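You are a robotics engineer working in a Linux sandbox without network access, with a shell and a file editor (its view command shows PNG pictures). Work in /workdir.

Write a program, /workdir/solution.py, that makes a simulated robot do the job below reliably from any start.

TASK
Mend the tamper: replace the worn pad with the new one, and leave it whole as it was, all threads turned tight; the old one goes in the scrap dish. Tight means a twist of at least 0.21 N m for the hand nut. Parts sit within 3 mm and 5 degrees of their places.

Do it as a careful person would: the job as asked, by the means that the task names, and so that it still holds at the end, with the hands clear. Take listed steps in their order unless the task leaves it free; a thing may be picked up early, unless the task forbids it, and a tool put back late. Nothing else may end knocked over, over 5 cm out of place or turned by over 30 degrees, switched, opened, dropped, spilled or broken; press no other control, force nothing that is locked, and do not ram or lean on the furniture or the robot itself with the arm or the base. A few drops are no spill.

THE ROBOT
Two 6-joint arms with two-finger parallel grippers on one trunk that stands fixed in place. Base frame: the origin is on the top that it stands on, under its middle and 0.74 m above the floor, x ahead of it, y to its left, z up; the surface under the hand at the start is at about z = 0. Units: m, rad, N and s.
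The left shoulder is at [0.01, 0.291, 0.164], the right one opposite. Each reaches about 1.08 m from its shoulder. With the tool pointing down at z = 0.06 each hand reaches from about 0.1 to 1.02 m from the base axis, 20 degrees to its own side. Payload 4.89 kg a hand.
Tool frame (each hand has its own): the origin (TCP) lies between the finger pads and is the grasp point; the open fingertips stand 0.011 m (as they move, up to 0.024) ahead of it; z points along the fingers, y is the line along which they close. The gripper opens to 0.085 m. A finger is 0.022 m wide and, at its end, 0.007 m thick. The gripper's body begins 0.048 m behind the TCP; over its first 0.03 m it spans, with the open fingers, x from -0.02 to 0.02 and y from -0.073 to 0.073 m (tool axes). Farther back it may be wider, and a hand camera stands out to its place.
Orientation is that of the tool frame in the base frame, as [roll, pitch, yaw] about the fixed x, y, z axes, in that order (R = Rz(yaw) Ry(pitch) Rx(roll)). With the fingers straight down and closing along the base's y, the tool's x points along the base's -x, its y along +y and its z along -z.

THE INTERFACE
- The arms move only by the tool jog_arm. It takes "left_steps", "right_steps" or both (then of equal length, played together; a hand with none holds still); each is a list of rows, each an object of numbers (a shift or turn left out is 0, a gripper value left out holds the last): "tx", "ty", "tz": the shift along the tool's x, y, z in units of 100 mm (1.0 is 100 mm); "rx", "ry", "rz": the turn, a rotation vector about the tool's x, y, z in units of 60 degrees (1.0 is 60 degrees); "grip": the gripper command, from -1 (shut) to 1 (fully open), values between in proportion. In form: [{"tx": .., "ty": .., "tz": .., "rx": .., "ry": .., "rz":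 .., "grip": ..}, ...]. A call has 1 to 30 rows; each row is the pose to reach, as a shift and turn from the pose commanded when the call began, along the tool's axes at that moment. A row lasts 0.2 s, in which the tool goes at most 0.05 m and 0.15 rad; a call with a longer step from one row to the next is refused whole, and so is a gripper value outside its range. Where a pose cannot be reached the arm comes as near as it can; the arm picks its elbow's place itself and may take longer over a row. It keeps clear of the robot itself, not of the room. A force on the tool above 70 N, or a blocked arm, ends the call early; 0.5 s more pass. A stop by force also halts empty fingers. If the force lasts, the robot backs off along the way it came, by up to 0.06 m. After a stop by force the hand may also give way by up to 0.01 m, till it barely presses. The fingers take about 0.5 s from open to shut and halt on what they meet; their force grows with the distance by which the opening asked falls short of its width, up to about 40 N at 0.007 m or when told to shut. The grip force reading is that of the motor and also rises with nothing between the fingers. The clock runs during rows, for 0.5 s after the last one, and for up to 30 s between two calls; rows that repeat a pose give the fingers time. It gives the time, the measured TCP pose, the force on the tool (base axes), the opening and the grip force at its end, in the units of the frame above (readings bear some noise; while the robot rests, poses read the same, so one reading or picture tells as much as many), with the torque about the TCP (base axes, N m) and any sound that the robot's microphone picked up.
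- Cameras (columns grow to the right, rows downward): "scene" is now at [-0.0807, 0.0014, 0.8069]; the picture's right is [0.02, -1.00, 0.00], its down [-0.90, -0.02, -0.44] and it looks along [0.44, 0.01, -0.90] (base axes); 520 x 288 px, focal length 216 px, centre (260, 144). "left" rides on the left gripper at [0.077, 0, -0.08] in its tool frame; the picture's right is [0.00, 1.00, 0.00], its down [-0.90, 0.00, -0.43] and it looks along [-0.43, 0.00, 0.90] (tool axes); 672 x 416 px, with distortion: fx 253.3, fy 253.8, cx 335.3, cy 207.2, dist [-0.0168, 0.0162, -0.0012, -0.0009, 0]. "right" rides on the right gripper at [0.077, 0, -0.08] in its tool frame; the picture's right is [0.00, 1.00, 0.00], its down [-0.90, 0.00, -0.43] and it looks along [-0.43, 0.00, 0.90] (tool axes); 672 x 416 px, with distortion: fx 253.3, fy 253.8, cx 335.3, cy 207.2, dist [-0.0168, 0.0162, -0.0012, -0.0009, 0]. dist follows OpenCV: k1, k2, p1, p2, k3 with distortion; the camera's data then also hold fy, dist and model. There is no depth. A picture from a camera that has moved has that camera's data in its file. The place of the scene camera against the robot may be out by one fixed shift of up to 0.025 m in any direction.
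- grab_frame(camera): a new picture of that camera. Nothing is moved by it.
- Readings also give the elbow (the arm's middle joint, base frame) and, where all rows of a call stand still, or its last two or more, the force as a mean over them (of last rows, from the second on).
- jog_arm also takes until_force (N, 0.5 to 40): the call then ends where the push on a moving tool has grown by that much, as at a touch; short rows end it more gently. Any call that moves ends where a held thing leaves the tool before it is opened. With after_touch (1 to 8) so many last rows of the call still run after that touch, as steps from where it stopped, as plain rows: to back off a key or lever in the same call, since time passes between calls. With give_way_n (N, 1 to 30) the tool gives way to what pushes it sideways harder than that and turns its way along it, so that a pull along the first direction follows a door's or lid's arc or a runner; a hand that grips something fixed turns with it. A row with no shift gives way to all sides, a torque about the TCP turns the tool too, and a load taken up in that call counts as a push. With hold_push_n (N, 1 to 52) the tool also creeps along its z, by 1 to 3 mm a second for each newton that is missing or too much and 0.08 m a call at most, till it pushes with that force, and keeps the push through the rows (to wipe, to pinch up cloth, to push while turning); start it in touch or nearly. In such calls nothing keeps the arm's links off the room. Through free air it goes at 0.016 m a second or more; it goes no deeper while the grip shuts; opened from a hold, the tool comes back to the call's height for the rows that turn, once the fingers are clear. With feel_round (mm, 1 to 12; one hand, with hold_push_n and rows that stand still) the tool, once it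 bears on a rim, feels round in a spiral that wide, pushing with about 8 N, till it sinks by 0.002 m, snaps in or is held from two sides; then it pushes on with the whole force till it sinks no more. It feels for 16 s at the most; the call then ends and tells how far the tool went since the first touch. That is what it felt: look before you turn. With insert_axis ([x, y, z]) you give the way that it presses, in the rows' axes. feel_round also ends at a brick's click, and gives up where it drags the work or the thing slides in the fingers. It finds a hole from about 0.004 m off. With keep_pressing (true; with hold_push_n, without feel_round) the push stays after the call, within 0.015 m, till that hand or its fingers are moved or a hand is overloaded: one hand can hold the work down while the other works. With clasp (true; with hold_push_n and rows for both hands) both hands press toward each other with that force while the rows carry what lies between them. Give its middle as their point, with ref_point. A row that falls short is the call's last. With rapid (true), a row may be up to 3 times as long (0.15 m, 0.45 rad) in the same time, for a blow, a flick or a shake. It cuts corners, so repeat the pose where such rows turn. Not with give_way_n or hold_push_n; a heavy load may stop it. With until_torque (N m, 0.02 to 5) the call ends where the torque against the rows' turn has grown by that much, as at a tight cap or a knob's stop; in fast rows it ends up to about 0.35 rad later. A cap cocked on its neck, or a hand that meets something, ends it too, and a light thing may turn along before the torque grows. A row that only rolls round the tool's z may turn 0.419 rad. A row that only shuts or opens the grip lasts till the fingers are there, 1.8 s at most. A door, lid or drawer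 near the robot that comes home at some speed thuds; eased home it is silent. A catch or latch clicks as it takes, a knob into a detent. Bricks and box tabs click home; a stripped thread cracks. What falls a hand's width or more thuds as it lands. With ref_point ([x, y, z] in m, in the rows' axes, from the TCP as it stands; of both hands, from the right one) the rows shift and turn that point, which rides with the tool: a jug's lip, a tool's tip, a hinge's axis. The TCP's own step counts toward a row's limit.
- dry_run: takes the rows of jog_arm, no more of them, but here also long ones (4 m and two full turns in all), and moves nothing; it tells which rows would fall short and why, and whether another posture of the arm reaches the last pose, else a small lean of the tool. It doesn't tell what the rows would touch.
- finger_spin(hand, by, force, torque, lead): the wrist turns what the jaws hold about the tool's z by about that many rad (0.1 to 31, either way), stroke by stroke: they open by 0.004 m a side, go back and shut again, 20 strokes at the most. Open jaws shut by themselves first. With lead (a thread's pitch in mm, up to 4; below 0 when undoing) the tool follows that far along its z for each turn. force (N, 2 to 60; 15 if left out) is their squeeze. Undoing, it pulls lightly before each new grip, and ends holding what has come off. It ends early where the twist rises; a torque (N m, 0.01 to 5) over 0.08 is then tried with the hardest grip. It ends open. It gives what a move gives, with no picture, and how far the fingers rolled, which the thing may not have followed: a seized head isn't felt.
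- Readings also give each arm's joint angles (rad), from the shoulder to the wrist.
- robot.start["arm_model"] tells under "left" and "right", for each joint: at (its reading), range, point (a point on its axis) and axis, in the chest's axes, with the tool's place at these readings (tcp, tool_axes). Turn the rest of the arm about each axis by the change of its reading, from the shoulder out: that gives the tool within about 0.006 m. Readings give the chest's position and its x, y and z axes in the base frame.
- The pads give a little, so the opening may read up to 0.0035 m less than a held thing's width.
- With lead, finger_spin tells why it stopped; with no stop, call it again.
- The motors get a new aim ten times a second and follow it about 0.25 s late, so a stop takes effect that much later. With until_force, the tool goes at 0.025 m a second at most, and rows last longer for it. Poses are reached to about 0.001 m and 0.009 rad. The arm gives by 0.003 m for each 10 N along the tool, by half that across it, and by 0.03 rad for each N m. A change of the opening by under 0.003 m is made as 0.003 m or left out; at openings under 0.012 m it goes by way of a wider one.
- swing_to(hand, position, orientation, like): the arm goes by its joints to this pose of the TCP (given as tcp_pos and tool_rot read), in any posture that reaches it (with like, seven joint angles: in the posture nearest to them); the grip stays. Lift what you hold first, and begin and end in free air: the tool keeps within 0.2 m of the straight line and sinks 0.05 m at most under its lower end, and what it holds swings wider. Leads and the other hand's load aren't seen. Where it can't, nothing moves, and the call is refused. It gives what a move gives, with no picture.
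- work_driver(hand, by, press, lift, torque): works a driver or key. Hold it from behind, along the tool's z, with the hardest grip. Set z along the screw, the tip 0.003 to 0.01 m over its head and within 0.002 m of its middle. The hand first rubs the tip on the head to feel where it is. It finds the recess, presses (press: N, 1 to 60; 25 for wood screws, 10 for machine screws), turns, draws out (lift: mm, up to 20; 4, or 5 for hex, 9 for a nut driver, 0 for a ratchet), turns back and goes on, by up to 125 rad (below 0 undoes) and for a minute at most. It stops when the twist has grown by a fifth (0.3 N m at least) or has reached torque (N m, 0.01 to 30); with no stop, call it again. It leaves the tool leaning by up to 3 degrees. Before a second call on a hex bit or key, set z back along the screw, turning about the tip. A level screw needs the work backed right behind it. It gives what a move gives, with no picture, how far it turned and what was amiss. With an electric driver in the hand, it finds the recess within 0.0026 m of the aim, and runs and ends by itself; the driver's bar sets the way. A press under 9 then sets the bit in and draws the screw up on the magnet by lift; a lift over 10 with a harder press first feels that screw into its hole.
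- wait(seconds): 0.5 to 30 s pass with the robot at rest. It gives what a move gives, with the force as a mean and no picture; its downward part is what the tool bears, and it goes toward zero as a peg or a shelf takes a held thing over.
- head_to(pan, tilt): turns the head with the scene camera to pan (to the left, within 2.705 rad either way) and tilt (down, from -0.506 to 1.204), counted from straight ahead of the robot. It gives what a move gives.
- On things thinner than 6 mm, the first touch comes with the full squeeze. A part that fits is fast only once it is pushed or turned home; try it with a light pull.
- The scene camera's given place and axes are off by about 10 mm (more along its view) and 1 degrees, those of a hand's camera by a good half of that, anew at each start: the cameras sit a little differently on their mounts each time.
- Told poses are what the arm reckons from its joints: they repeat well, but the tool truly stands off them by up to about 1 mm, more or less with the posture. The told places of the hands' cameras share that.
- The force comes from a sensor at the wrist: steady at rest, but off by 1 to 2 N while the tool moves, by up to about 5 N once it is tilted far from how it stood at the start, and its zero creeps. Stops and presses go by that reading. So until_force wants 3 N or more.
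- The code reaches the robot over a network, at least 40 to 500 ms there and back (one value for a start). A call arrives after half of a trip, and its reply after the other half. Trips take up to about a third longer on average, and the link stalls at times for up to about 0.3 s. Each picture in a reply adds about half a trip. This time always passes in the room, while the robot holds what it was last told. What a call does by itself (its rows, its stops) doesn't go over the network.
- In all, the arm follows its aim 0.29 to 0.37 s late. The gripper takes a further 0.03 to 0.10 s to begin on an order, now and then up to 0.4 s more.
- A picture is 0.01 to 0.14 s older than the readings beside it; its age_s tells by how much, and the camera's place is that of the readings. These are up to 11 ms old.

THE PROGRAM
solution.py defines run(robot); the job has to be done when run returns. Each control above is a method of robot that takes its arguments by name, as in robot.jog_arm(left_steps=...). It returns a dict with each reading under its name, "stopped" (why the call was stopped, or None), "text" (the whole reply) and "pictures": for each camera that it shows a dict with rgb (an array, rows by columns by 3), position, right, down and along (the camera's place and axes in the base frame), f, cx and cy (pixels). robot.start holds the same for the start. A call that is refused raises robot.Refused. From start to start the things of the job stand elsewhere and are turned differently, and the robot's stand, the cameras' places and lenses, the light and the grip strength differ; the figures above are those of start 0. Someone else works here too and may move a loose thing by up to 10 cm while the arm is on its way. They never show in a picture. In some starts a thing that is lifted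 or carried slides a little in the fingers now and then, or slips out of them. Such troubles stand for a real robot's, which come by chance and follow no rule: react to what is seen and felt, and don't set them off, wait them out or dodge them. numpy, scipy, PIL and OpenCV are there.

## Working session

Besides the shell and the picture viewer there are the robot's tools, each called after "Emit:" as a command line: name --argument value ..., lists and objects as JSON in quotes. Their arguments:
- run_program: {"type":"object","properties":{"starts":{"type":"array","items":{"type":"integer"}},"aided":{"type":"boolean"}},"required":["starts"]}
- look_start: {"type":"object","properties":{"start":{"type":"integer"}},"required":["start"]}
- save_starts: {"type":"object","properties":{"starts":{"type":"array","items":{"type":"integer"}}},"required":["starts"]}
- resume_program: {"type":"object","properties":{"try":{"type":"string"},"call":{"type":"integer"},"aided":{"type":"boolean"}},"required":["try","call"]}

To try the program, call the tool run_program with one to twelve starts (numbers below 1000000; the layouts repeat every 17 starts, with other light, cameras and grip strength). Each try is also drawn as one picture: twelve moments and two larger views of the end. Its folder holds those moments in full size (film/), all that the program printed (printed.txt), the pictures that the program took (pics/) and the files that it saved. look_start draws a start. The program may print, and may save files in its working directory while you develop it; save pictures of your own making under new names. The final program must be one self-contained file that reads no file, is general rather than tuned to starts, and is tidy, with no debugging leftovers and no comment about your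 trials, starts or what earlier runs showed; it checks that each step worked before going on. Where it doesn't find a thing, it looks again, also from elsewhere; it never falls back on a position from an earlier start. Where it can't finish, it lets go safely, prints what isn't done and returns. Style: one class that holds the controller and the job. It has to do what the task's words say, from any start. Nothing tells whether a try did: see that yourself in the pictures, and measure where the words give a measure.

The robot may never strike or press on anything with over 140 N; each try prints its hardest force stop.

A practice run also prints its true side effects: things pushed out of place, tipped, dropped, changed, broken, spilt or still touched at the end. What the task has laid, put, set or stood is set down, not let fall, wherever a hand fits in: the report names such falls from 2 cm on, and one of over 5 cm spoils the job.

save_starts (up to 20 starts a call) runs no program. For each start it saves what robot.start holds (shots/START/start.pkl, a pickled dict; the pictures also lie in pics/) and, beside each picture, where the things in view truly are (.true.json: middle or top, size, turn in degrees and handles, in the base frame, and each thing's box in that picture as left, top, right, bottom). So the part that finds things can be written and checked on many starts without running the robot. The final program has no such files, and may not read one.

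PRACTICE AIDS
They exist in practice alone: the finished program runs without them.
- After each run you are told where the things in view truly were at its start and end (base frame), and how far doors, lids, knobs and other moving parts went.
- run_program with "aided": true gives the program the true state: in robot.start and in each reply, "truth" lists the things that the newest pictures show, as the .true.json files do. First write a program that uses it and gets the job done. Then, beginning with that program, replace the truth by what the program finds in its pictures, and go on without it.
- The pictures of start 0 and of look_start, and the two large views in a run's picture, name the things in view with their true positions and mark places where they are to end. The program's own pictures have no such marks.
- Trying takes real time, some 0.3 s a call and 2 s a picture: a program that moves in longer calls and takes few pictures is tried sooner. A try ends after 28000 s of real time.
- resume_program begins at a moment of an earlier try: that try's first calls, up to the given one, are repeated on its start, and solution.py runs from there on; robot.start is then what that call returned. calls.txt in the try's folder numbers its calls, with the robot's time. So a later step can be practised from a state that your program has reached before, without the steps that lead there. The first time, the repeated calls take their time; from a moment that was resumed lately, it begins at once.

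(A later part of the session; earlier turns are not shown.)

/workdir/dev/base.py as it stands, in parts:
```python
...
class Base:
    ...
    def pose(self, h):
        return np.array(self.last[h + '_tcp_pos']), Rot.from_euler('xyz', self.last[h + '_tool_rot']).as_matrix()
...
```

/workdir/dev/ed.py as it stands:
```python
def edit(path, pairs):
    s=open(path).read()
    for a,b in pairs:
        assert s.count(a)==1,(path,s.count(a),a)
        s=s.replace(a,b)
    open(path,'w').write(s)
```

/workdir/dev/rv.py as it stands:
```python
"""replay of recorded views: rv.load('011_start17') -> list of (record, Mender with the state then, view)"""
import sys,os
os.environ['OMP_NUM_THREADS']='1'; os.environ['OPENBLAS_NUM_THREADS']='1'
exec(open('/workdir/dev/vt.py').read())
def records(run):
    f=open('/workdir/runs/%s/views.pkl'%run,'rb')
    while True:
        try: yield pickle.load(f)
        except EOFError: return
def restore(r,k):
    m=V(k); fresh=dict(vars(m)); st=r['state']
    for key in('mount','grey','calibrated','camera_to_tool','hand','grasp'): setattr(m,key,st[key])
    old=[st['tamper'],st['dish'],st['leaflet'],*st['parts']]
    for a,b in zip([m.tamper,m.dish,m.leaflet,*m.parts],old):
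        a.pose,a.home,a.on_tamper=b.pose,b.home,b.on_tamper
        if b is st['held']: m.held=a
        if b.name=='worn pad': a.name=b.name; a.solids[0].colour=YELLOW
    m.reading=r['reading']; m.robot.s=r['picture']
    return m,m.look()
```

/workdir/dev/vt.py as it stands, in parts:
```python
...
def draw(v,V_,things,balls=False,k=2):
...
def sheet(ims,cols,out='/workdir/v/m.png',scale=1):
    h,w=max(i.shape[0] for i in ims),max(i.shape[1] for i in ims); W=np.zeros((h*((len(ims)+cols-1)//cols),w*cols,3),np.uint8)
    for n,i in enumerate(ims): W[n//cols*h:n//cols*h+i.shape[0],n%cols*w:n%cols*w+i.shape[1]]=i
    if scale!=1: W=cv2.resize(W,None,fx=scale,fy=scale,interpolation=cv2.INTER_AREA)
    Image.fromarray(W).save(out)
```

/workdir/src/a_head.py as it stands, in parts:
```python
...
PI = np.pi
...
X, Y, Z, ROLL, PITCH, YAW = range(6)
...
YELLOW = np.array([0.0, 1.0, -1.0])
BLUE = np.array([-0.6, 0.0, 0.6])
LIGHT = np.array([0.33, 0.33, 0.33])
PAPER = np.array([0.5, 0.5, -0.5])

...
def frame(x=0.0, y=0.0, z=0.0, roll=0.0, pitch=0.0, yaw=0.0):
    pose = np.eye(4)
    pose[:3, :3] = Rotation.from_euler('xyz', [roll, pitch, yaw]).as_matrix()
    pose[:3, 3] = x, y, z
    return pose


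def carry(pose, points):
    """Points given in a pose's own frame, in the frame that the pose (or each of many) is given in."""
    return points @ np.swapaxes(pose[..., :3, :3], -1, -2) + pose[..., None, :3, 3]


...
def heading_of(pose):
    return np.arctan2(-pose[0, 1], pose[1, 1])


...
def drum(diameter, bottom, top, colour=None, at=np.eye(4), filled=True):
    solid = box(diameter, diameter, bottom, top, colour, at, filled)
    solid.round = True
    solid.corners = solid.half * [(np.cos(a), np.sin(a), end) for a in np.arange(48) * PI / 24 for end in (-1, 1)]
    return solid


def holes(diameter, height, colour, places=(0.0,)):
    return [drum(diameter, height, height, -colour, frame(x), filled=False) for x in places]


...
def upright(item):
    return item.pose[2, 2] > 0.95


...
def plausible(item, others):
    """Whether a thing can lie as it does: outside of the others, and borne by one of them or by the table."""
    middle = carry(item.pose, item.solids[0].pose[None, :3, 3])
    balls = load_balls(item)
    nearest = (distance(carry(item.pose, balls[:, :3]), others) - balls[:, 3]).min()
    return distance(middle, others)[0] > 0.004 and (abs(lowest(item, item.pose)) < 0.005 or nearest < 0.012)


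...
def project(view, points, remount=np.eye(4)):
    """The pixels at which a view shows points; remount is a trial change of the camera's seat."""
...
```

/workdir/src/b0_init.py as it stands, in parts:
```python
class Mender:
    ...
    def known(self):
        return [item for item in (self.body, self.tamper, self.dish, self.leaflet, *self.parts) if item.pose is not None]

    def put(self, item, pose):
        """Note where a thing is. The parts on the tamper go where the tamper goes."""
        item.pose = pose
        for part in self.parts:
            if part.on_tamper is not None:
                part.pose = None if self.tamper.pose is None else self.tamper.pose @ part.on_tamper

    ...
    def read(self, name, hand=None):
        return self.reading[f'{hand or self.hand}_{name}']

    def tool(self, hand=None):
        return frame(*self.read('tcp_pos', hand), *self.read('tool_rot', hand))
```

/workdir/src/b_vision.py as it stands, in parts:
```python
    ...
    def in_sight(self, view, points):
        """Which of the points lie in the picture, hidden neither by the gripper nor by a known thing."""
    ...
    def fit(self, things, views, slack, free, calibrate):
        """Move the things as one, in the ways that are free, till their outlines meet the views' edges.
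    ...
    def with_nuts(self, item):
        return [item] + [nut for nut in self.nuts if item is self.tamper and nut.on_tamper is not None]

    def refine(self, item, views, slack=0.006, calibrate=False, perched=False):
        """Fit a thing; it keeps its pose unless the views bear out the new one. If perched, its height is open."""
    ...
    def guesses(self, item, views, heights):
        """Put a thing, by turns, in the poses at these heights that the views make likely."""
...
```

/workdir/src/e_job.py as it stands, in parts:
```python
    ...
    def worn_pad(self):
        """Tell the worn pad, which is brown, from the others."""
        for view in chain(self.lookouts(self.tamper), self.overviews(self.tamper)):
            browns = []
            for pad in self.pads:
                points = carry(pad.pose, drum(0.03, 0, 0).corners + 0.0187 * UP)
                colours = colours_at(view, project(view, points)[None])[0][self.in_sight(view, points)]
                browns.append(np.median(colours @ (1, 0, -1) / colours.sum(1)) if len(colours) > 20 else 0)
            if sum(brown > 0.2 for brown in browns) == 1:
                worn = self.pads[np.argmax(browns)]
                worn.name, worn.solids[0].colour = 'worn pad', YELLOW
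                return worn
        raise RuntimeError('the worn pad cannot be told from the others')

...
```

```bash
cd /workdir && awk '$1>=795 && $1<=990' runs/012_start42/log.txt | grep -v "approach(\|settle\|set_gap" | cut -c1-170 | head -120; grep -h feel_round runs/012_start4[29]/raw.txt | cut -c1-700
```

```text
 795.8   .. -> [<0.2840 0.2160 0.2400 h-162.8 t0.0> <0.2840 0.2160 0.0260 h-162.8 t0.0>] left <0.2850 0.2163 0.2405 h-163.0 t0.3> F [-0.1, -0.2, -0.2] T -0.01 g 0.0395
 797.0   LOOK 66 call 432 leaflet d(-2.0 -2.5 0.0) y0.5 t0
 797.0   refine(top bar, [view]) -> 0.9416 <0.2839 0.2159 0.0000 h-163.1 t0.0>
 799.2   move(<0.2839 0.2159 0.0860 h-163.1 t0.0>) -> False left <0.2831 0.2173 0.0874 h-163.0 t0.2> F [0.2, 0.1, 0.2] T 0.0 g 0.0475
 799.2   LOOK 67 call 434 leaflet d(-2.0 -2.5 0.0) y0.5 t0; scrap dish d(2.6 -2.0 0.0) y-0.2 t0
 799.2   refine(top bar, [view view], 0.002) -> 0.9603 <0.2839 0.2159 -0.0000 h-163.1 t0.0>
 806.6   rise(-0.0593, 0.01, until_force=8) -> False left <0.2838 0.2160 0.0260 h-163.0 t0.2> F [-0.1, 0.6, 0.3] T 0.01 g 0.0475
 808.5  lift(top bar)
 811.9   rise(0.06, 0.01, until_force=15) -> False left <0.2832 0.2161 0.0863 h-163.0 t0.2> F [-0.3, 0.0, -3.6] T -0.02 g 0.03
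 811.9  put_on()
 811.9   carry_to(tamper)
 811.9     in_reach([12]) -> True
 815.0    .. -> [4] left <0.3192 0.0026 0.2394 h-163.0 t0.2> F [0.1, 0.1, -3.4] T -0.01 g 0.03
 815.0    LOOK 68 call 443 *top bar d(-0.5 0.7 0.3) y-0.0 t0; scrap dish d(2.6 -2.0 0.0) y-0.2 t0; leaflet d(-2.0 -2.5 0.0) y0.5 t0
 815.0    refine(tamper, [view]) -> 0.3421 <0.2615 0.0903 0.0000 h-163.1 t0.0>
 815.0    find(tamper, [view])
 815.0     recognise(tamper, [view]) -> False <0.2615 0.0903 0.0000 h-163.1 t0.0>
 815.0      in_reach([<0.3020 0.0082 0.2497 h-156.5 t0.1> <0.2847 0.0138 0.2600 h-150.0 t0.0>]) -> True
 817.7     .. -> [<0.2847 0.0138 0.2600 h-150.0 t0.0>] left <0.2853 0.0138 0.2604 h-149.8 t0.1> F [-0.2, 0.3, -3.3] T -0.01 g 0.03
 817.7     LOOK 69 call 446 *top bar d(-0.8 0.4 0.1) y-0.1 t0; scrap dish d(2.6 -2.0 0.0) y-0.2 t0; leaflet d(-2.0 -2.5 0.0) y0.5 t0
 817.7      in_reach([5]) -> True
 820.2     .. -> [<0.2383 0.1669 0.2600 h-120.0 t0.0>] left <0.2385 0.1671 0.2603 h-120.0 t0.3> F [0.0, -0.1, -3.5] T -0.01 g 0.03
 820.2     LOOK 70 call 449 *top bar d(-1.4 0.8 0.1) y-0.0 t0; leaflet d(-2.0 -2.5 0.0) y0.5 t0; scrap dish d(2.6 -2.0 0.0) y-0.2 t0
 820.2     recognise(tamper, [view view]) -> True <0.2622 0.0903 0.0000 h-163.2 t0.0>
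 820.2    find(tamper, [view]) -> None <0.2622 0.0903 0.0000 h-163.2 t0.0>
 820.2     in_reach([10]) -> True
 825.2    .. -> [4] left <0.3193 0.0027 0.2414 h-163.0 t0.5> F [-0.4, 0.5, -3.2] T -0.01 g 0.03
 825.2    LOOK 71 call 452 *top bar d(-0.8 0.6 -0.1) y-0.1 t1; scrap dish d(2.6 -2.0 0.0) y-0.2 t0; leaflet d(-2.0 -2.5 0.0) y0.5 t0
 825.2    refine(tamper, [view]) -> 0.3333 <0.2622 0.0903 0.0000 h-163.2 t0.0>
 825.2    find(tamper, [view])
 825.2     recognise(tamper, [view]) -> False <0.2622 0.0903 0.0000 h-163.2 t0.0>
 825.2      in_reach([<0.3023 0.0082 0.2507 h-156.5 t0.2> <0.2853 0.0137 0.2600 h-150.0 t0.0>]) -> True
 827.8     .. -> [<0.2853 0.0137 0.2600 h-150.0 t0.0>] left <0.2854 0.0132 0.2606 h-150.0 t0.3> F [-0.4, 0.4, -3.4] T -0.02 g 0.03
 827.8     LOOK 72 call 455 *top bar d(-0.8 0.5 1.1) y0.0 t0; scrap dish d(2.6 -2.0 0.0) y-0.2 t0; leaflet d(-2.0 -2.5 0.0) y0.5 t0
 827.8      in_reach([5]) -> True
 830.6     .. -> [<0.2391 0.1669 0.2600 h-120.0 t0.0>] left <0.2397 0.1676 0.2591 h-120.0 t0.1> F [-0.2, -0.2, -3.3] T -0.02 g 0.03
 830.6     LOOK 73 call 458 *top bar d(-0.2 0.5 0.4) y0.0 t0; leaflet d(-2.0 -2.5 0.0) y0.5 t0; scrap dish d(2.6 -2.0 0.0) y-0.2 t0
 830.6     recognise(tamper, [view view]) -> True <0.2619 0.0902 0.0000 h-163.2 t0.0>
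 830.6    find(tamper, [view]) -> None <0.2619 0.0902 0.0000 h-163.2 t0.0>
 830.6     in_reach([10]) -> True
 835.2    .. -> [4] left <0.3195 0.0025 0.2405 h-163.1 t0.2> F [-0.6, 0.1, -3.3] T 0.01 g 0.03
 835.2    LOOK 74 call 461 *top bar d(-0.6 0.8 0.1) y0.0 t0; scrap dish d(2.6 -2.0 0.0) y-0.2 t0; leaflet d(-2.0 -2.5 0.0) y0.5 t0
 835.2    refine(tamper, [view]) -> 0.2903 <0.2619 0.0902 0.0000 h-163.2 t0.0>
 835.2    find(tamper, [view])
 835.2     recognise(tamper, [view]) -> False <0.2619 0.0902 0.0000 h-163.2 t0.0>
 835.2      in_reach([<0.3022 0.0080 0.2502 h-156.5 t0.1> <0.2850 0.0136 0.2600 h-150.0 t0.0>]) -> True
 838.1     .. -> [<0.2850 0.0136 0.2600 h-150.0 t0.0>] left <0.2840 0.0141 0.2601 h-150.1 t0.2> F [0.1, 0.0, -3.4] T -0.01 g 0.03
 838.1     LOOK 75 call 464 *top bar d(-0.3 1.2 0.6) y0.2 t0; scrap dish d(2.6 -2.0 0.0) y-0.2 t0; leaflet d(-2.0 -2.5 0.0) y0.5 t0
 838.1      in_reach([5]) -> True
 840.6     .. -> [<0.2388 0.1667 0.2600 h-120.0 t0.0>] left <0.2395 0.1666 0.2600 h-120.0 t0.2> F [-0.3, -0.3, -3.6] T -0.02 g 0.03
 840.6     LOOK 76 call 467 *top bar d(-0.6 0.3 0.6) y0.1 t0; leaflet d(-2.0 -2.5 0.0) y0.5 t0; scrap dish d(2.6 -2.0 0.0) y-0.2 t0
 840.6     recognise(tamper, [view view]) -> True <0.2621 0.0902 -0.0000 h-163.2 t0.0>
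 840.6    find(tamper, [view]) -> None <0.2621 0.0902 -0.0000 h-163.2 t0.0>
 840.6    !! carry_to(tamper) RuntimeError('no way to set the top bar down')
 840.6 recover()
 840.6  lift(top bar)
 844.1   rise(0, 0.01, until_force=15) -> False left <0.2395 0.1665 0.2599 h-120.1 t0.2> F [0.0, -0.1, -3.6] T -0.01 g 0.03
 844.1  lay_down()
 844.1   carry_to(None)
 844.1     in_reach([8]) -> True
 846.8    .. -> [<0.3560 0.3360 0.0860 h-120.1 t0.0> <0.3560 0.3360 0.0260 h-120.1 t0.0>] left <0.3555 0.3352 0.0854 h-120.1 t0.2> F [-0.5, 0.2, -3.2] T 0.01 g 0.03
 853.4   rise(-0.055, 0.002, until_force=5) -> False left <0.3555 0.3354 0.0301 h-120.1 t0.2> F [-0.3, 0.0, -2.7] T 0.0 g 0.03
 855.1   rise(-0.0181, 0.002, until_force=5) -> True left <0.3557 0.3350 0.0261 h-120.1 t0.1> F [-0.1, 0.1, -2.0] T 0.01 g 0.03
 857.8   rise(0.06) -> False left <0.3556 0.3350 0.0859 h-120.1 t0.2> F [-0.2, 0.2, -0.4] T -0.01 g 0.0483
 857.8 CALL 474
 857.8 bring(top bar, tamper)
 857.8  reach_for(top bar, tamper)
 857.8    in_reach([5]) -> True
 859.9   .. -> [<0.3560 0.3360 0.2400 h-120.1 t0.0> <0.3560 0.3360 0.0260 h-120.1 t0.0>] left <0.3554 0.3363 0.2402 h-120.1 t0.2> F [-0.1, 0.2, -0.3] T -0.03 g 0.0483
 860.9   LOOK 77 call 478 leaflet d(-2.0 -2.5 0.0) y0.5 t0
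 860.9   refine(top bar, [view]) -> 0.9416 <0.3556 0.3345 0.0000 h-120.2 t0.0>
 863.1   move(<0.3556 0.3345 0.0860 h-120.2 t0.0>) -> False left <0.3555 0.3340 0.0855 h-120.1 t0.3> F [0.0, 0.2, 0.6] T -0.01 g 0.0483
 863.1   LOOK 78 call 480 leaflet d(-2.0 -2.5 0.0) y0.5 t0
 863.1   refine(top bar, [view view], 0.002) -> 0.9595 <0.3558 0.3344 0.0000 h-120.2 t0.0>
 870.6   rise(-0.0597, 0.01, until_force=8) -> False left <0.3553 0.3353 0.0263 h-120.1 t0.5> F [-0.5, 0.3, 0.6] T -0.01 g 0.0483
 872.4  lift(top bar)
 874.2    !! rise(0.06, 0.01, until_force=15) RuntimeError('the top bar slipped out of the fingers')
 874.2 recover()
 881.1  rise(0.1162, 0.01, until_force=30) -> False left <0.3550 0.3352 0.1699 h-120.1 t0.3> F [-0.4, 0.0, -0.1] T -0.02 g 0.0399
 881.1 CALL 488
 881.1 bring(top bar, tamper)
 881.1  reach_for(top bar, tamper)
 881.1    in_reach([3]) -> True
 882.7   .. -> [<0.3550 0.3348 0.2400 h-120.1 t0.0> <0.3550 0.3348 0.0260 h-120.1 t0.0>] left <0.3549 0.3358 0.2399 h-120.1 t0.5> F [-0.2, 0.0, -0.4] T -0.02 g 0.0399
 883.9   LOOK 79 call 492 leaflet d(-2.0 -2.5 0.0) y0.5 t0
 883.9   refine(top bar, [view]) -> 0.9416 <0.3558 0.3345 0.0000 h-120.4 t0.0>
 886.1   move(<0.3558 0.3345 0.0860 h-120.4 t0.0>) -> False left <0.3568 0.3353 0.0858 h-120.6 t0.3> F [-0.1, 0.1, 0.1] T -0.01 g 0.0479
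 886.1   LOOK 80 call 494 leaflet d(-2.0 -2.5 0.0) y0.5 t0
 886.1   refine(top bar, [view view], 0.002) -> 0.9603 <0.3558 0.3345 0.0000 h-120.4 t0.0>
 891.1   rise(-0.0599, 0.01, until_force=8) -> False left <0.3557 0.3341 0.0264 h-120.6 t0.2> F [-0.5, 0.1, 0.6] T 0.0 g 0.0479
 893.0  lift(top bar)
 896.4   rise(0.06, 0.01, until_force=15) -> False left <0.3556 0.3343 0.0856 h-120.6 t0.2> F [-0.4, 0.5, -3.6] T -0.02 g 0.03
 896.4  put_on()
 896.4   carry_to(tamper)
 896.4     in_reach([13]) -> True
 899.6    .. -> [4] left <0.3184 0.0038 0.2407 h-163.2 t0.0> F [-0.3, 0.4, -3.3] T -0.01 g 0.03
 899.6    LOOK 81 call 501 *top bar d(-0.3 1.1 1.3) y0.2 t0; scrap dish d(2.6 -2.0 0.0) y-0.2 t0; leaflet d(-2.0 -2.5 0.0) y0.5 t0
 899.6    refine(tamper, [view]) -> 0.3243 <0.2621 0.0902 -0.0000 h-163.2 t0.0>
 899.6    find(tamper, [view])
 899.6     recognise(tamper, [view]) -> False <0.2621 0.0902 -0.0000 h-163.2 t0.0>
 899.6      in_reach([<0.3018 0.0087 0.2504 h-156.6 t0.0> <0.2852 0.0137 0.2600 h-150.0 t0.0>]) -> True
 902.3     .. -> [<0.2852 0.0137 0.2600 h-150.0 t0.0>] left <0.2856 0.0142 0.2594 h-150.1 t0.3> F [-0.1, 0.1, -3.4] T -0.01 g 0.03
 902.3     LOOK 82 call 504 *top bar d(-0.5 0.8 1.5) y0.1 t0; scrap dish d(2.6 -2.0 0.0) y-0.2 t0; leaflet d(-2.0 -2.5 0.0) y0.5 t0
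 902.3      in_reach([5]) -> True
 904.9     .. -> [<0.2390 0.1668 0.2600 h-120.0 t0.0>] left <0.2392 0.1673 0.2614 h-120.2 t0.4> F [-0.1, -0.2, -3.5] T 0.0 g 0.03
 904.9     LOOK 83 call 507 *top bar d(-0.8 1.4 1.4) y0.2 t0; leaflet d(-2.0 -2.5 0.0) y0.5 t0; scrap dish d(2.6 -2.0 0.0) y-0.2 t0
 904.9     recognise(tamper, [view view]) -> True <0.2621 0.0903 0.0000 h-163.2 t0.0>
 904.9    find(tamper, [view]) -> None <0.2621 0.0903 0.0000 h-163.2 t0.0>
 904.9     in_reach([10]) -> True
 910.0    .. -> [4] left <0.3193 0.0030 0.2412 h-163.0 t0.4> F [-0.8, 0.6, -3.1] T -0.01 g 0.03
 910.0    LOOK 84 call 510 *top bar d(0.0 1.0 1.5) y-0.0 t0; scrap dish d(2.6 -2.0 0.0) y-0.2 t0; leaflet d(-2.0 -2.5 0.0) y0.5 t0
 910.0    refine(tamper, [view]) -> 0.3158 <0.2621 0.0903 0.0000 h-163.2 t0.0>
 910.0    find(tamper, [view])
 910.0     recognise(tamper, [view]) -> False <0.2621 0.0903 0.0000 h-163.2 t0.0>
 910.0      in_reach([<0.3023 0.0083 0.2506 h-156.5 t0.2> <0.2852 0.0137 0.2600 h-150.0 t0.0>]) -> True
 912.9     .. -> [<0.2852 0.0137 0.2600 h-150.0 t0.0>] left <0.2853 0.0139 0.2602 h-150.3 t0.3> F [0.1, 0.2, -3.4] T -0.01 g 0.03
 912.9     LOOK 85 call 513 *top bar d(0.1 1.1 1.6) y0.4 t0; scrap dish d(2.6 -2.0 0.0) y-0.2 t0; leaflet d(-2.0 -2.5 0.0) y0.5 t0
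 912.9      in_reach([5]) -> True
 915.4     .. -> [<0.2390 0.1668 0.2600 h-120.0 t0.0>] left <0.2375 0.1667 0.2610 h-119.7 t0.7> F [-0.5, 0.0, -3.1] T -0.02 g 0.03
 915.4     LOOK 86 call 516 *top bar d(-0.5 0.7 1.0) y-0.3 t1; leaflet d(-2.0 -2.5 0.0) y0.5 t0; scrap dish d(2.6 -2.0 0.0) y-0.2 t0
357 676.1 jog_arm left 3 {} {'hold_push_n': 10, 'feel_round': 4, 'insert_axis': [0.39401876037078043, 0.0005447093031807348, 0.9191022357538079]} [0.2414, 0.0848, 0.0707] [-3.126, 0.4, 0.658] [-4.0, 0.9, 7.4] [-0.14, 0.09, -0.06] 0.0137 39.0  time_s: 676.1 | left_tcp_pos: [0.2414, 0.0848, 0.0707] | left_tool_rot: [-3.126, 0.4, 0.658] | left_wrist_force: [-4.0, 0.9, 7.4] | left_mean force: [0.56, 0.78, 7.11] | left_ft_torque: [-0.14, 0.09, -0.06] | left_finger_gap: 0.0137 | left_finger_force: 39.0 | left_joint angles: [0.468, -0.047, 0.0, 2.396, 2.155, 1.22, -2.054] | left_elbow: [0.0391, 0.423, 0.589] | right_tcp_pos: [0.5, -0.1997, 0.8001] | right_tool_rot
377 679.2 jog_arm right 3 {} {'hold_push_n': 10, 'feel_round': 4, 'insert_axis': [0.0019999986666669337, -0.005592613250300899, 0.999982361185619]} [0.3485, 0.1194, 0.0916] [3.133, 0.016, -2.288] [0.0, 0.5, -0.3] [-0.02, 0.0, 0.01] 0.0221 39.9 stopped in row 3 (right hand): it sank and bears again, or is held from two sides; the commanded pose is now the measured one time_s: 679.2 | left_tcp_pos: [0.4996, 0.2023, 0.8001] | left_tool_rot: [-3.133, 1.002, -3.135] | left_wrist_force: [-2.0, 2.2, -1.7] | left_mean force: [-1.89, 2.45, -2.1] | left_ft_torque: [-0.14, -0.45, -0.22] | left_finger_gap: 0.0851 | left_finger_force: 0.1 | left_joint angles: [0.314, -0.133, 0.0, 0.97, 1.819, 1.833, 0.17
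420 747.7 jog_arm right 3 {} {'hold_push_n': 10, 'feel_round': 4, 'insert_axis': [0.0019999986666669333, 0.001592649731182057, 0.9999967317307428]} [0.176, -0.0839, 0.135] [3.141, 0.002, 0.592] [0.8, -0.4, 0.3] [0.08, 0.03, 0.01] 0.029 39.9 stopped in row 3 (right hand): it sank and bears again, or is held from two sides; the commanded pose is now the measured one time_s: 747.7 | left_tcp_pos: [0.4996, 0.2024, 0.8001] | left_tool_rot: [-3.133, 1.002, -3.135] | left_wrist_force: [-2.2, 2.5, -2.1] | left_mean force: [-2.31, 2.53, -1.83] | left_ft_torque: [-0.17, -0.5, -0.25] | left_finger_gap: 0.0851 | left_finger_force: 0.1 | left_joint angles: [0.314, -0.133, 0.0, 0.97, 1.819, 1.833, 0.176] 
482 869.4 jog_arm right 3 {} {'hold_push_n': 10, 'feel_round': 4, 'insert_axis': [0.0029999955000020247, -0.0015926457495540791, 0.9999942317366216]} [0.3485, 0.1203, 0.1359] [3.137, 0.002, 0.595] [-0.2, 0.4, 1.1] [0.0, -0.03, 0.01] 0.029 39.8 stopped in row 3 (right hand): it sank and bears again, or is held from two sides; the commanded pose is now the measured one time_s: 869.4 | left_tcp_pos: [0.4996, 0.2024, 0.8001] | left_tool_rot: [-3.133, 1.002, -3.135] | left_wrist_force: [-2.5, 2.7, -2.1] | left_mean force: [-2.46, 2.62, -2.09] | left_ft_torque: [-0.18, -0.52, -0.28] | left_finger_gap: 0.0851 | left_finger_force: 0.1 | left_joint angles: [0.314, -0.133, 0.0, 0.97, 1.819, 1.833, 0.1
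```

```bash
cd /workdir && cat runs/012_start*/log.txt | grep -o "refine([a-z ]*, \[view[ view]*\][^>]*> [0-9.]*" | sed 's/refine(//; s/, \[view\].*>/|1/; s/, \[view view\].*>/|2/' | awk -F'|' '{split($2,a," "); print $1"|"a[1]"|"a[2]}' | sort -t'|' -k1,1 -k2,2 -k3,3g | awk -F'|' '{k=$1" "$2; n[k]++; if(n[k]<=22) s[k]=s[k]" "sprintf("%.2f",$3)} END{for(k in s) print k, "n="n[k], s[k]}' | sort; cat > /tmp/v1.py <<'E'
exec(open('/workdir/dev/rv.py').read())
R=list(records('012_start42')); ims=[]
for i in (68,69):
    m,v=restore(R[i],42); ims.append(draw(v,m,[m.tamper],k=2)[100:760,150:1200])
sheet(ims,1)
E
python3 /tmp/v1.py
```

```text
guide bar 1 n=11  0.56 0.78 0.85 0.92 0.92 0.93 0.95 0.95 0.95 0.97 0.97
guide bar 2 n=11  0.74 0.86 0.90 0.91 0.94 0.96 0.97 0.98 0.98 0.98 0.99
hand nut 1 n=28  0.00 0.79 0.79 0.80 0.80 0.80 0.80 0.81 0.81 0.83 0.83 0.83 0.86 0.87 0.87 0.89 0.89 0.90 0.93 0.93 0.93 0.93
hand nut 2 n=27  0.37 0.37 0.85 0.85 0.88 0.89 0.89 0.90 0.91 0.91 0.91 0.92 0.92 0.92 0.92 0.92 0.93 0.93 0.93 0.94 0.94 0.95
new pad 1 n=19  0.00 0.02 0.07 0.54 0.61 0.77 0.87 0.90 0.92 0.92 0.93 0.93 0.93 0.93 0.93 0.93 0.93 0.93 0.93
new pad 2 n=15  0.39 0.40 0.78 0.82 0.91 0.93 0.94 0.94 0.95 0.95 0.95 0.95 0.97 0.97 0.97
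scrap dish 1 n=23  0.62 0.66 0.69 0.71 0.85 0.88 0.89 0.90 0.91 0.92 0.95 0.96 0.96 0.96 0.96 0.96 0.96 0.97 0.97 0.97 0.97 0.97
scrap dish 2 n=12  0.75 0.76 0.79 0.83 0.83 0.90 0.91 0.96 0.97 0.97 0.97 0.98
spacer 1 n=25  0.08 0.63 0.63 0.63 0.63 0.63 0.63 0.63 0.63 0.63 0.64 0.64 0.64 0.66 0.66 0.67 0.67 0.67 0.67 0.70 0.71 0.71
spacer 2 n=24  0.66 0.67 0.67 0.67 0.67 0.67 0.67 0.68 0.68 0.68 0.68 0.68 0.68 0.68 0.70 0.71 0.73 0.75 0.76 0.77 0.78 0.78
tamper 1 n=170  0.29 0.32 0.32 0.32 0.32 0.33 0.34 0.37 0.37 0.43 0.43 0.45 0.45 0.46 0.49 0.52 0.52 0.53 0.54 0.54 0.54 0.55
tamper 2 n=163  0.38 0.40 0.41 0.42 0.43 0.44 0.47 0.49 0.54 0.54 0.54 0.55 0.55 0.55 0.55 0.56 0.56 0.56 0.58 0.58 0.59 0.60
top bar 1 n=14  0.91 0.92 0.92 0.92 0.92 0.92 0.92 0.94 0.94 0.94 0.94 0.94 0.94 0.94
top bar 2 n=14  0.89 0.95 0.95 0.95 0.95 0.95 0.95 0.96 0.96 0.96 0.96 0.96 0.96 0.96
worn pad 1 n=23  0.00 0.54 0.54 0.56 0.56 0.58 0.58 0.58 0.58 0.58 0.58 0.60 0.60 0.60 0.61 0.61 0.61 0.62 0.62 0.63 0.65 0.86
worn pad 2 n=20  0.44 0.44 0.45 0.45 0.45 0.45 0.45 0.45 0.45 0.46 0.46 0.46 0.47 0.47 0.47 0.47 0.48 0.49 0.50 0.89
```

View /workdir/v/m.png

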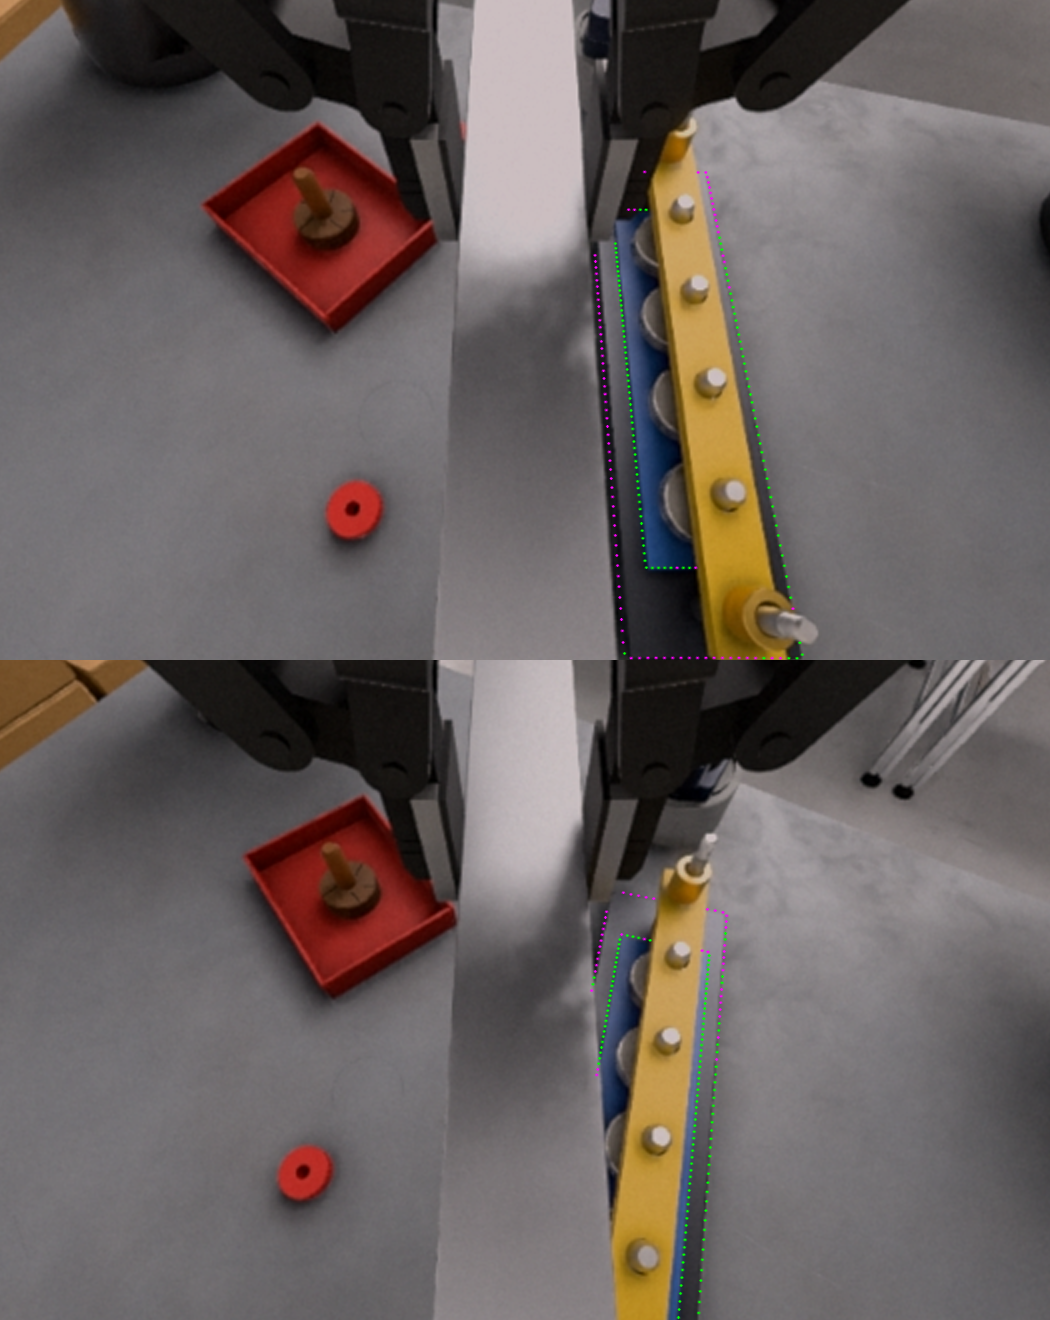

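```bash
cd /workdir && grep -n "refine(hand nut, \[view view\], 0.002) -> 0.3\|refine(new pad, \[view\]) -> 0.[0-7]\|refine(new pad, \[view view\], 0.002) -> 0.[0-7]\|refine(guide bar, \[view\]) -> 0.[0-7]\|refine(scrap dish, \[view\]) -> 0.6\|refine(spacer, \[view\]) -> 0.0" -B1 runs/012_start*/log.txt | grep -v "^--" | cut -c10-190
```

```text
start34/log.txt-409- 497.6   LOOK 42 call 275 new pad d(88.6 13.4 0.5) y0.0 t0
start34/log.txt:410: 497.6   refine(new pad, [view view], 0.002) -> 0.3963 <0.1374 0.3056 0.0000 h-0.0 t0.0>
start36/log.txt-414- 593.0   LOOK 45 call 281 new pad d(-51.7 -68.0 0.5) y0.0 t0
start36/log.txt:415: 593.0   refine(new pad, [view view], 0.002) -> 0.3854 <0.2697 0.3490 0.0000 h-0.0 t0.0>
start38/log.txt-414- 513.6   LOOK 43 call 282 leaflet d(-3.4 -2.2 0.0) y-0.1 t0
start38/log.txt:415: 513.6   refine(scrap dish, [view]) -> 0.662 <0.3091 -0.2585 0.0000 h-108.0 t0.0>
start40/log.txt-574- 700.9   LOOK 65 call 393 hand nut d(-3.0 -1.0 0.5) y0.0 t0; hand nut d(-67.8 -39.0 0.5) y0.0 t0
start40/log.txt:575: 700.9   refine(hand nut, [view view], 0.002) -> 0.3729 <0.4028 -0.0230 -0.0000 h-118.5 t0.0>
start42/log.txt-425- 556.0   LOOK 43 call 303 
start42/log.txt:426: 556.0   refine(scrap dish, [view]) -> 0.625 <0.2204 -0.1770 0.0000 h-113.8 t0.0>
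start42/log.txt-436- 562.1   LOOK 44 call 309 
start42/log.txt:437: 562.1   refine(new pad, [view]) -> 0.7728 <0.1949 0.4089 0.0000 h-0.0 t0.0>
start42/log.txt-456- 583.9   LOOK 46 call 323 new pad d(13.1 14.1 0.5) y0.0 t0
start42/log.txt:457: 583.9   refine(new pad, [view]) -> 0.07143 <0.1939 0.4089 0.0000 h0.0 t0.0>
start43/log.txt-443- 569.5   LOOK 44 call 317 
start43/log.txt:444: 569.5   refine(new pad, [view]) -> 0.5384 <0.3051 0.1075 0.0000 h-0.0 t0.0>
start43/log.txt-460- 577.5   LOOK 47 call 327 
start43/log.txt:461: 577.5   refine(new pad, [view]) -> 0.6079 <0.3052 0.1075 0.0000 h-0.0 t0.0>
start43/log.txt-463- 579.6   LOOK 48 call 329 
start43/log.txt:464: 579.6   refine(new pad, [view view], 0.002) -> 0.7796 <0.3049 0.1083 0.0000 h-0.0 t0.0>
start43/log.txt-494- 619.9   LOOK 51 call 351 
start43/log.txt:495: 619.9   refine(guide bar, [view]) -> 0.5623 <0.2371 0.0722 -0.0000 h-25.4 t0.0>
start45/log.txt-717- 883.8   LOOK 71 call 488 hand nut d(64.1 42.0 0.5) y0.0 t0; leaflet d(-3.1 0.9 0.0) y0.5 t0
start45/log.txt:718: 883.8   refine(hand nut, [view view], 0.002) -> 0.3735 <0.3799 0.3130 -0.0000 h-167.7 t0.0>
start46/log.txt-564- 748.6   LOOK 63 call 382 spacer d(-4.3 18.0 -1.0) y0.0 t90; leaflet d(-2.5 1.8 0.0) y-0.3 t0
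start46/log.txt:565: 748.6   refine(spacer, [view]) -> 0.08129 <0.3073 0.1440 0.0000 h-163.4 t0.0>
start48/log.txt-455- 624.1   LOOK 48 call 315 
start48/log.txt:456: 624.1   refine(guide bar, [view]) -> 0.7797 <0.1653 -0.1205 0.0000 h-74.2 t0.0>
start49/log.txt-387- 499.2   LOOK 38 call 266 
start49/log.txt:388: 499.2   refine(scrap dish, [view]) -> 0.6923 <0.2368 -0.2694 0.0000 h-79.2 t0.0>
start49/log.txt-416- 522.8   LOOK 41 call 282 new pad d(13.9 1.6 0.5) y0.0 t0
start49/log.txt:417: 522.8   refine(new pad, [view]) -> 0.02491 <0.2691 0.2464 0.0000 h-0.3 t0.0>
```

```bash
cd /workdir && cat > /tmp/v2.py <<'E'
exec(open('/workdir/dev/rv.py').read())
rng=np.random.default_rng(0); Q=[]
for k in (34,36,37,40,42,43,46,48):
    R=[r for r in records('012_start%d'%k) if len(r['state']['calibrated'])==2]
    for r in R[::2]:
        m,v=restore(r,k); P=m.tamper.pose.copy()
        if norm(v.tool[:2,3]-P[:2,3])>.17 or v.tool[2,3]<.2: continue
        q0=m.fit(m.with_nuts(m.tamper),[v],.006,[X,Y,YAW],False)
        for _ in range(4):
            d=rng.uniform(.012,.1); a=heading_of(P)+rng.choice([0,PI,rng.uniform(0,7),rng.uniform(0,7)])
            m.put(m.tamper,frame(d*np.cos(a),d*np.sin(a))@P)
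            q=m.fit(m.with_nuts(m.tamper),[v],.006,[X,Y,YAW],False); e=norm(m.tamper.pose[:2,3]-P[:2,3])
            if e>.003: Q.append((q,e,q0))
Q=np.array(sorted(Q)); print(len(Q),np.round(np.percentile(Q[:,0],[50,80,90,95,99]),2)); print(np.round(Q[-10:],3))
E
python3 /tmp/v2.py
```

```text
444 [0.04 0.09 0.12 0.16 0.27]
[[0.211 0.006 0.5  ]
 [0.242 0.048 0.626]
 [0.251 0.028 0.75 ]
 [0.256 0.043 0.951]
 [0.264 0.05  0.368]
 [0.267 0.024 0.697]
 [0.286 0.007 0.758]
 [0.39  0.051 0.887]
 [0.42  0.006 0.49 ]
 [0.424 0.005 0.375]]
```

```bash
cd /workdir && cat > /tmp/v1.py <<'E'
exec(open('/workdir/dev/rv.py').read())
def crop(m,v,p,k=4,r=220):
    im=draw(v,m,[p],k=k); c=project(v,carry(p.pose,np.array([[0,0,.012]])))[0]*k; H,W=im.shape[:2]; x,y=int(W-c[0]),int(H-c[1])
    return np.ascontiguousarray(im[max(y-r,0):y+r,max(x-r,0):x+r])
R=list(records('012_start43')); ims=[]
m,v=restore(R[44],43); m.fit([m.new_pad],[v],.006,[X,Y],False); ims.append(crop(m,v,m.new_pad))
m,v=restore(R[51],43); m.refine(m.guide_bar,[v]); ims.append(crop(m,v,m.guide_bar,k=1,r=220))
R=list(records('012_start42')); m,v=restore(R[43],42); m.refine(m.dish,[v]); ims.append(crop(m,v,m.dish,k=2))
sheet(ims,3)
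E
python3 /tmp/v1.py
```

```text
(no output)
```

View /workdir/v/m.png

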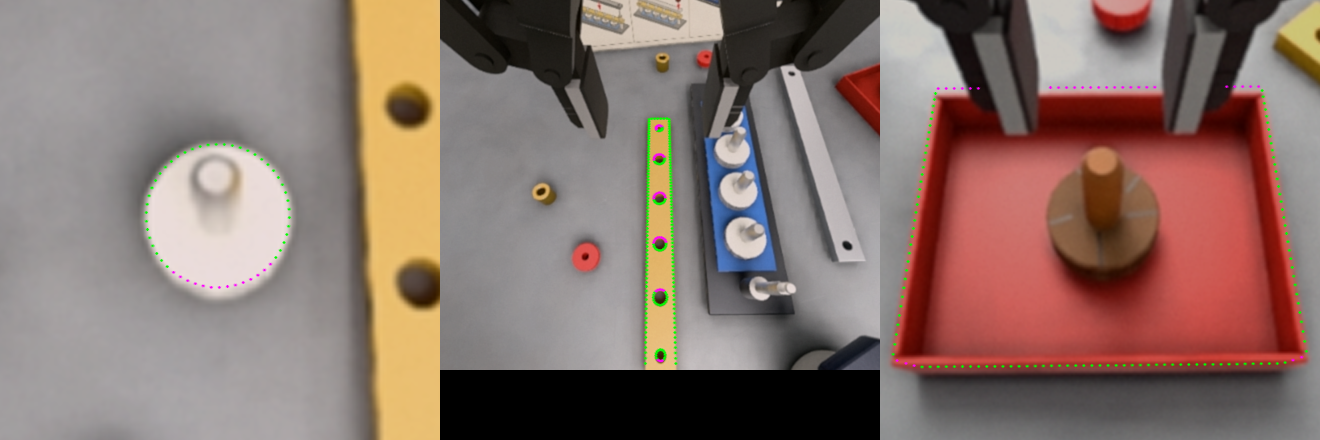

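```bash
cd /workdir && cat > /tmp/e.py <<'E'
exec(open('/workdir/dev/ed.py').read())
edit('/workdir/src/a_head.py',[("""LIGHT = np.array([0.33, 0.33, 0.33])
""","""BROWN = np.array([0.8, 0.0, -0.8])
LIGHT = np.array([0.33, 0.33, 0.33])
""")])
edit('/workdir/src/e_job.py',[("""                worn.name, worn.solids[0].colour = 'worn pad', YELLOW
""","""                worn.name, worn.solids[0].colour, worn.solids[1].colour = 'worn pad', None, BROWN
""")])
edit('/workdir/dev/rv.py',[("a.solids[0].colour=YELLOW","a.solids[0].colour,a.solids[1].colour=None,BROWN")])
E
python3 /tmp/e.py; cat > dev/t15.py <<'E'
"""true-pose score against the best false candidate, per part, in recorded high views"""
exec(open('/workdir/dev/rv.py').read())
from collections import defaultdict
rng=np.random.default_rng(0); D=defaultdict(list); t0=time.time()
for k in map(int,sys.argv[1].split(',')):
    R=[r for r in records('012_start%d'%k) if len(r['state']['calibrated'])==2 and r['state']['held'] is None and r['reading'][r['state']['hand']+'_tcp_pos'][2]>.23]
    seen=defaultdict(int)
    for i in rng.permutation(len(R)):
        r=R[i]; m,v=restore(r,k)
        for p in m.parts+[m.dish]:
            if p.on_tamper is not None or p.pose is None or seen[p.name]>=int(sys.argv[2]) or norm(p.pose[:2,3]-v.tool[:2,3])>.16 or p.pose[2,3]>.001: continue
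            T=[t for t in r['truth'] if t['name'].split()[-1]==p.name.split()[-1] and 'centre' in t and norm(np.array(t['centre'][:2])-p.pose[:2,3])<.005]
            if not T or m.in_sight(v,carry(p.pose,np.array([[0,0,.07]]))).mean()<1: continue
            seen[p.name]+=1; P=p.pose.copy(); true,false=0,0
            others=[o for o in m.known() if o is not p and (p.width or o.on_tamper is None)]
            p.good_fit=0
            for h in m.guesses(p,[v],[0.0]):
                if plausible(p,others):
                    q=m.refine(p,[v],.012)
                    if not plausible(p,others): continue
                    if norm(p.pose[:2,3]-P[:2,3])<.004 and upright(p): true=max(true,q)
                    elif norm(p.pose[:2,3]-P[:2,3])>.025: false=max(false,q-.1*(not upright(p)))
            p.pose=P; D[p.name].append((true,false,k))
for n,v in D.items():
    print(n,'true',*['%.2f'%a for a in sorted(a for a,_,_ in v)][:14],'| false',*['%.2f'%a for a in sorted((b for _,b,_ in v),reverse=True)][:8],'n',len(v))
print(time.time()-t0)
E
(timeout 560 python3 dev/t15.py 34,36,37,38,40,42 3 > /tmp/a.txt 2>&1 & timeout 560 python3 dev/t15.py 43,45,46,48,49,50 3 > /tmp/b.txt 2>&1; wait); cat /tmp/a.txt /tmp/b.txt
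```

```text
top bar true 0.87 0.87 0.87 0.88 0.89 0.89 0.90 0.91 0.92 0.92 0.92 0.93 0.93 0.94 | false 0.19 0.17 0.14 0.12 0.09 0.06 0.05 0.05 n 18
hand nut true 0.68 0.68 0.79 0.80 0.81 0.81 0.81 0.81 0.86 0.87 0.89 0.92 0.92 0.92 | false 0.93 0.31 0.29 0.23 0.19 0.17 0.13 0.10 n 18
guide bar true 0.58 0.64 0.85 0.87 0.90 0.92 0.93 0.93 0.94 0.95 0.95 0.96 0.96 0.96 | false 0.61 0.60 0.58 0.57 0.57 0.57 0.54 0.54 n 17
spacer true 0.00 0.00 0.00 0.00 0.00 0.00 0.00 0.00 0.00 0.00 0.61 0.63 0.63 0.64 | false 0.54 0.25 0.19 0.19 0.17 0.16 0.16 0.13 n 18
new pad true 0.77 0.84 0.85 0.88 0.90 0.90 0.92 0.92 0.93 0.93 0.93 0.93 0.93 | false 0.54 0.35 0.32 0.32 0.29 0.29 0.16 0.16 n 13
scrap dish true 0.00 0.00 0.00 0.00 0.89 0.94 0.97 | false 0.18 0.12 0.10 0.09 0.09 0.02 0.00 n 7
40.07159113883972
new pad true 0.79 0.80 0.83 0.83 0.83 0.83 0.85 0.86 0.87 0.87 0.93 0.93 0.93 0.94 | false 0.49 0.40 0.33 0.21 0.21 0.19 0.19 0.18 n 14
guide bar true 0.56 0.60 0.63 0.66 0.72 0.78 0.90 0.91 0.92 0.95 0.95 | false 0.55 0.49 0.46 0.45 0.42 0.40 0.38 0.27 n 11
spacer true 0.00 0.00 0.00 0.00 0.00 0.00 0.63 0.63 0.64 0.66 0.66 0.71 0.80 0.90 | false 0.51 0.48 0.32 0.25 0.24 0.17 0.14 0.12 n 14
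hand nut true 0.79 0.79 0.80 0.80 0.80 0.82 0.83 0.88 0.89 0.90 0.91 0.92 0.92 0.92 | false 0.29 0.18 0.18 0.16 0.13 0.12 0.11 0.11 n 18
top bar true 0.00 0.66 0.84 0.87 0.89 0.89 0.91 0.92 0.92 0.93 0.93 0.94 0.94 0.94 | false 0.19 0.18 0.17 0.10 0.05 0.05 0.03 0.03 n 18
scrap dish true 0.00 0.00 0.00 0.00 0.00 0.00 0.95 | false 0.31 0.13 0.13 0.12 0.08 0.06 0.02 n 7
worn pad true 0.78 0.83 0.92 | false 0.17 0.01 0.00 n 3
37.21372985839844
```

```bash
cd /workdir && cat > /tmp/v1.py <<'E'
exec(open('/workdir/dev/rv.py').read())
import re
def crop(m,v,p,k=4,r=220):
    im=draw(v,m,[p],k=k); c=project(v,carry(p.pose,np.array([[0,0,.012]])))[0]*k; H,W=im.shape[:2]; x,y=int(W-c[0]),int(H-c[1])
    return np.ascontiguousarray(im[max(y-r,0):y+r,max(x-r,0):x+r])
ims=[]; S=[]
for k in (34,36,37,38,40,42,43,45,46,48,49):
    L=open('/workdir/runs/012_start%d/log.txt'%k).read().split('\n'); R=list(records('012_start%d'%k))
    ids=[int(re.search(r'LOOK (\d+)',L[i-1])[1]) for i,l in enumerate(L) if 'refine(spacer, [view' in l]
    for n,i in enumerate(ids):
        m,v=restore(R[i],k); p=min(m.spacers,key=lambda p:norm(p.pose[:2,3]-v.tool[:2,3]))
        if m.refine(p,[v])<.3 or not upright(p): continue
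        if n<2 and k in (34,37,43,48): ims.append(crop(m,v,p,k=8 if n==0 else 5,r=160))
        row=[]
        for d,c in ((.011,LIGHT),(.012,LIGHT),(.013,LIGHT),(.012,YELLOW),(None,0)):
            p.solids=[drum(0.022, 0, 0.024, YELLOW)]+(holes(d,.024,c) if d else []); row.append(m.fit([p],[v],.002,[X,Y],False))
        S.append(row)
print(np.round(np.percentile(S,[0,10,50,90],axis=0),2))
sheet(ims,4)
E
python3 /tmp/v1.py
```

```text
[[0.63 0.57 0.47 0.37 0.44]
 [0.63 0.63 0.52 0.47 0.44]
 [0.67 0.67 0.67 0.64 0.53]
 [0.73 0.75 0.77 0.75 0.84]]
```

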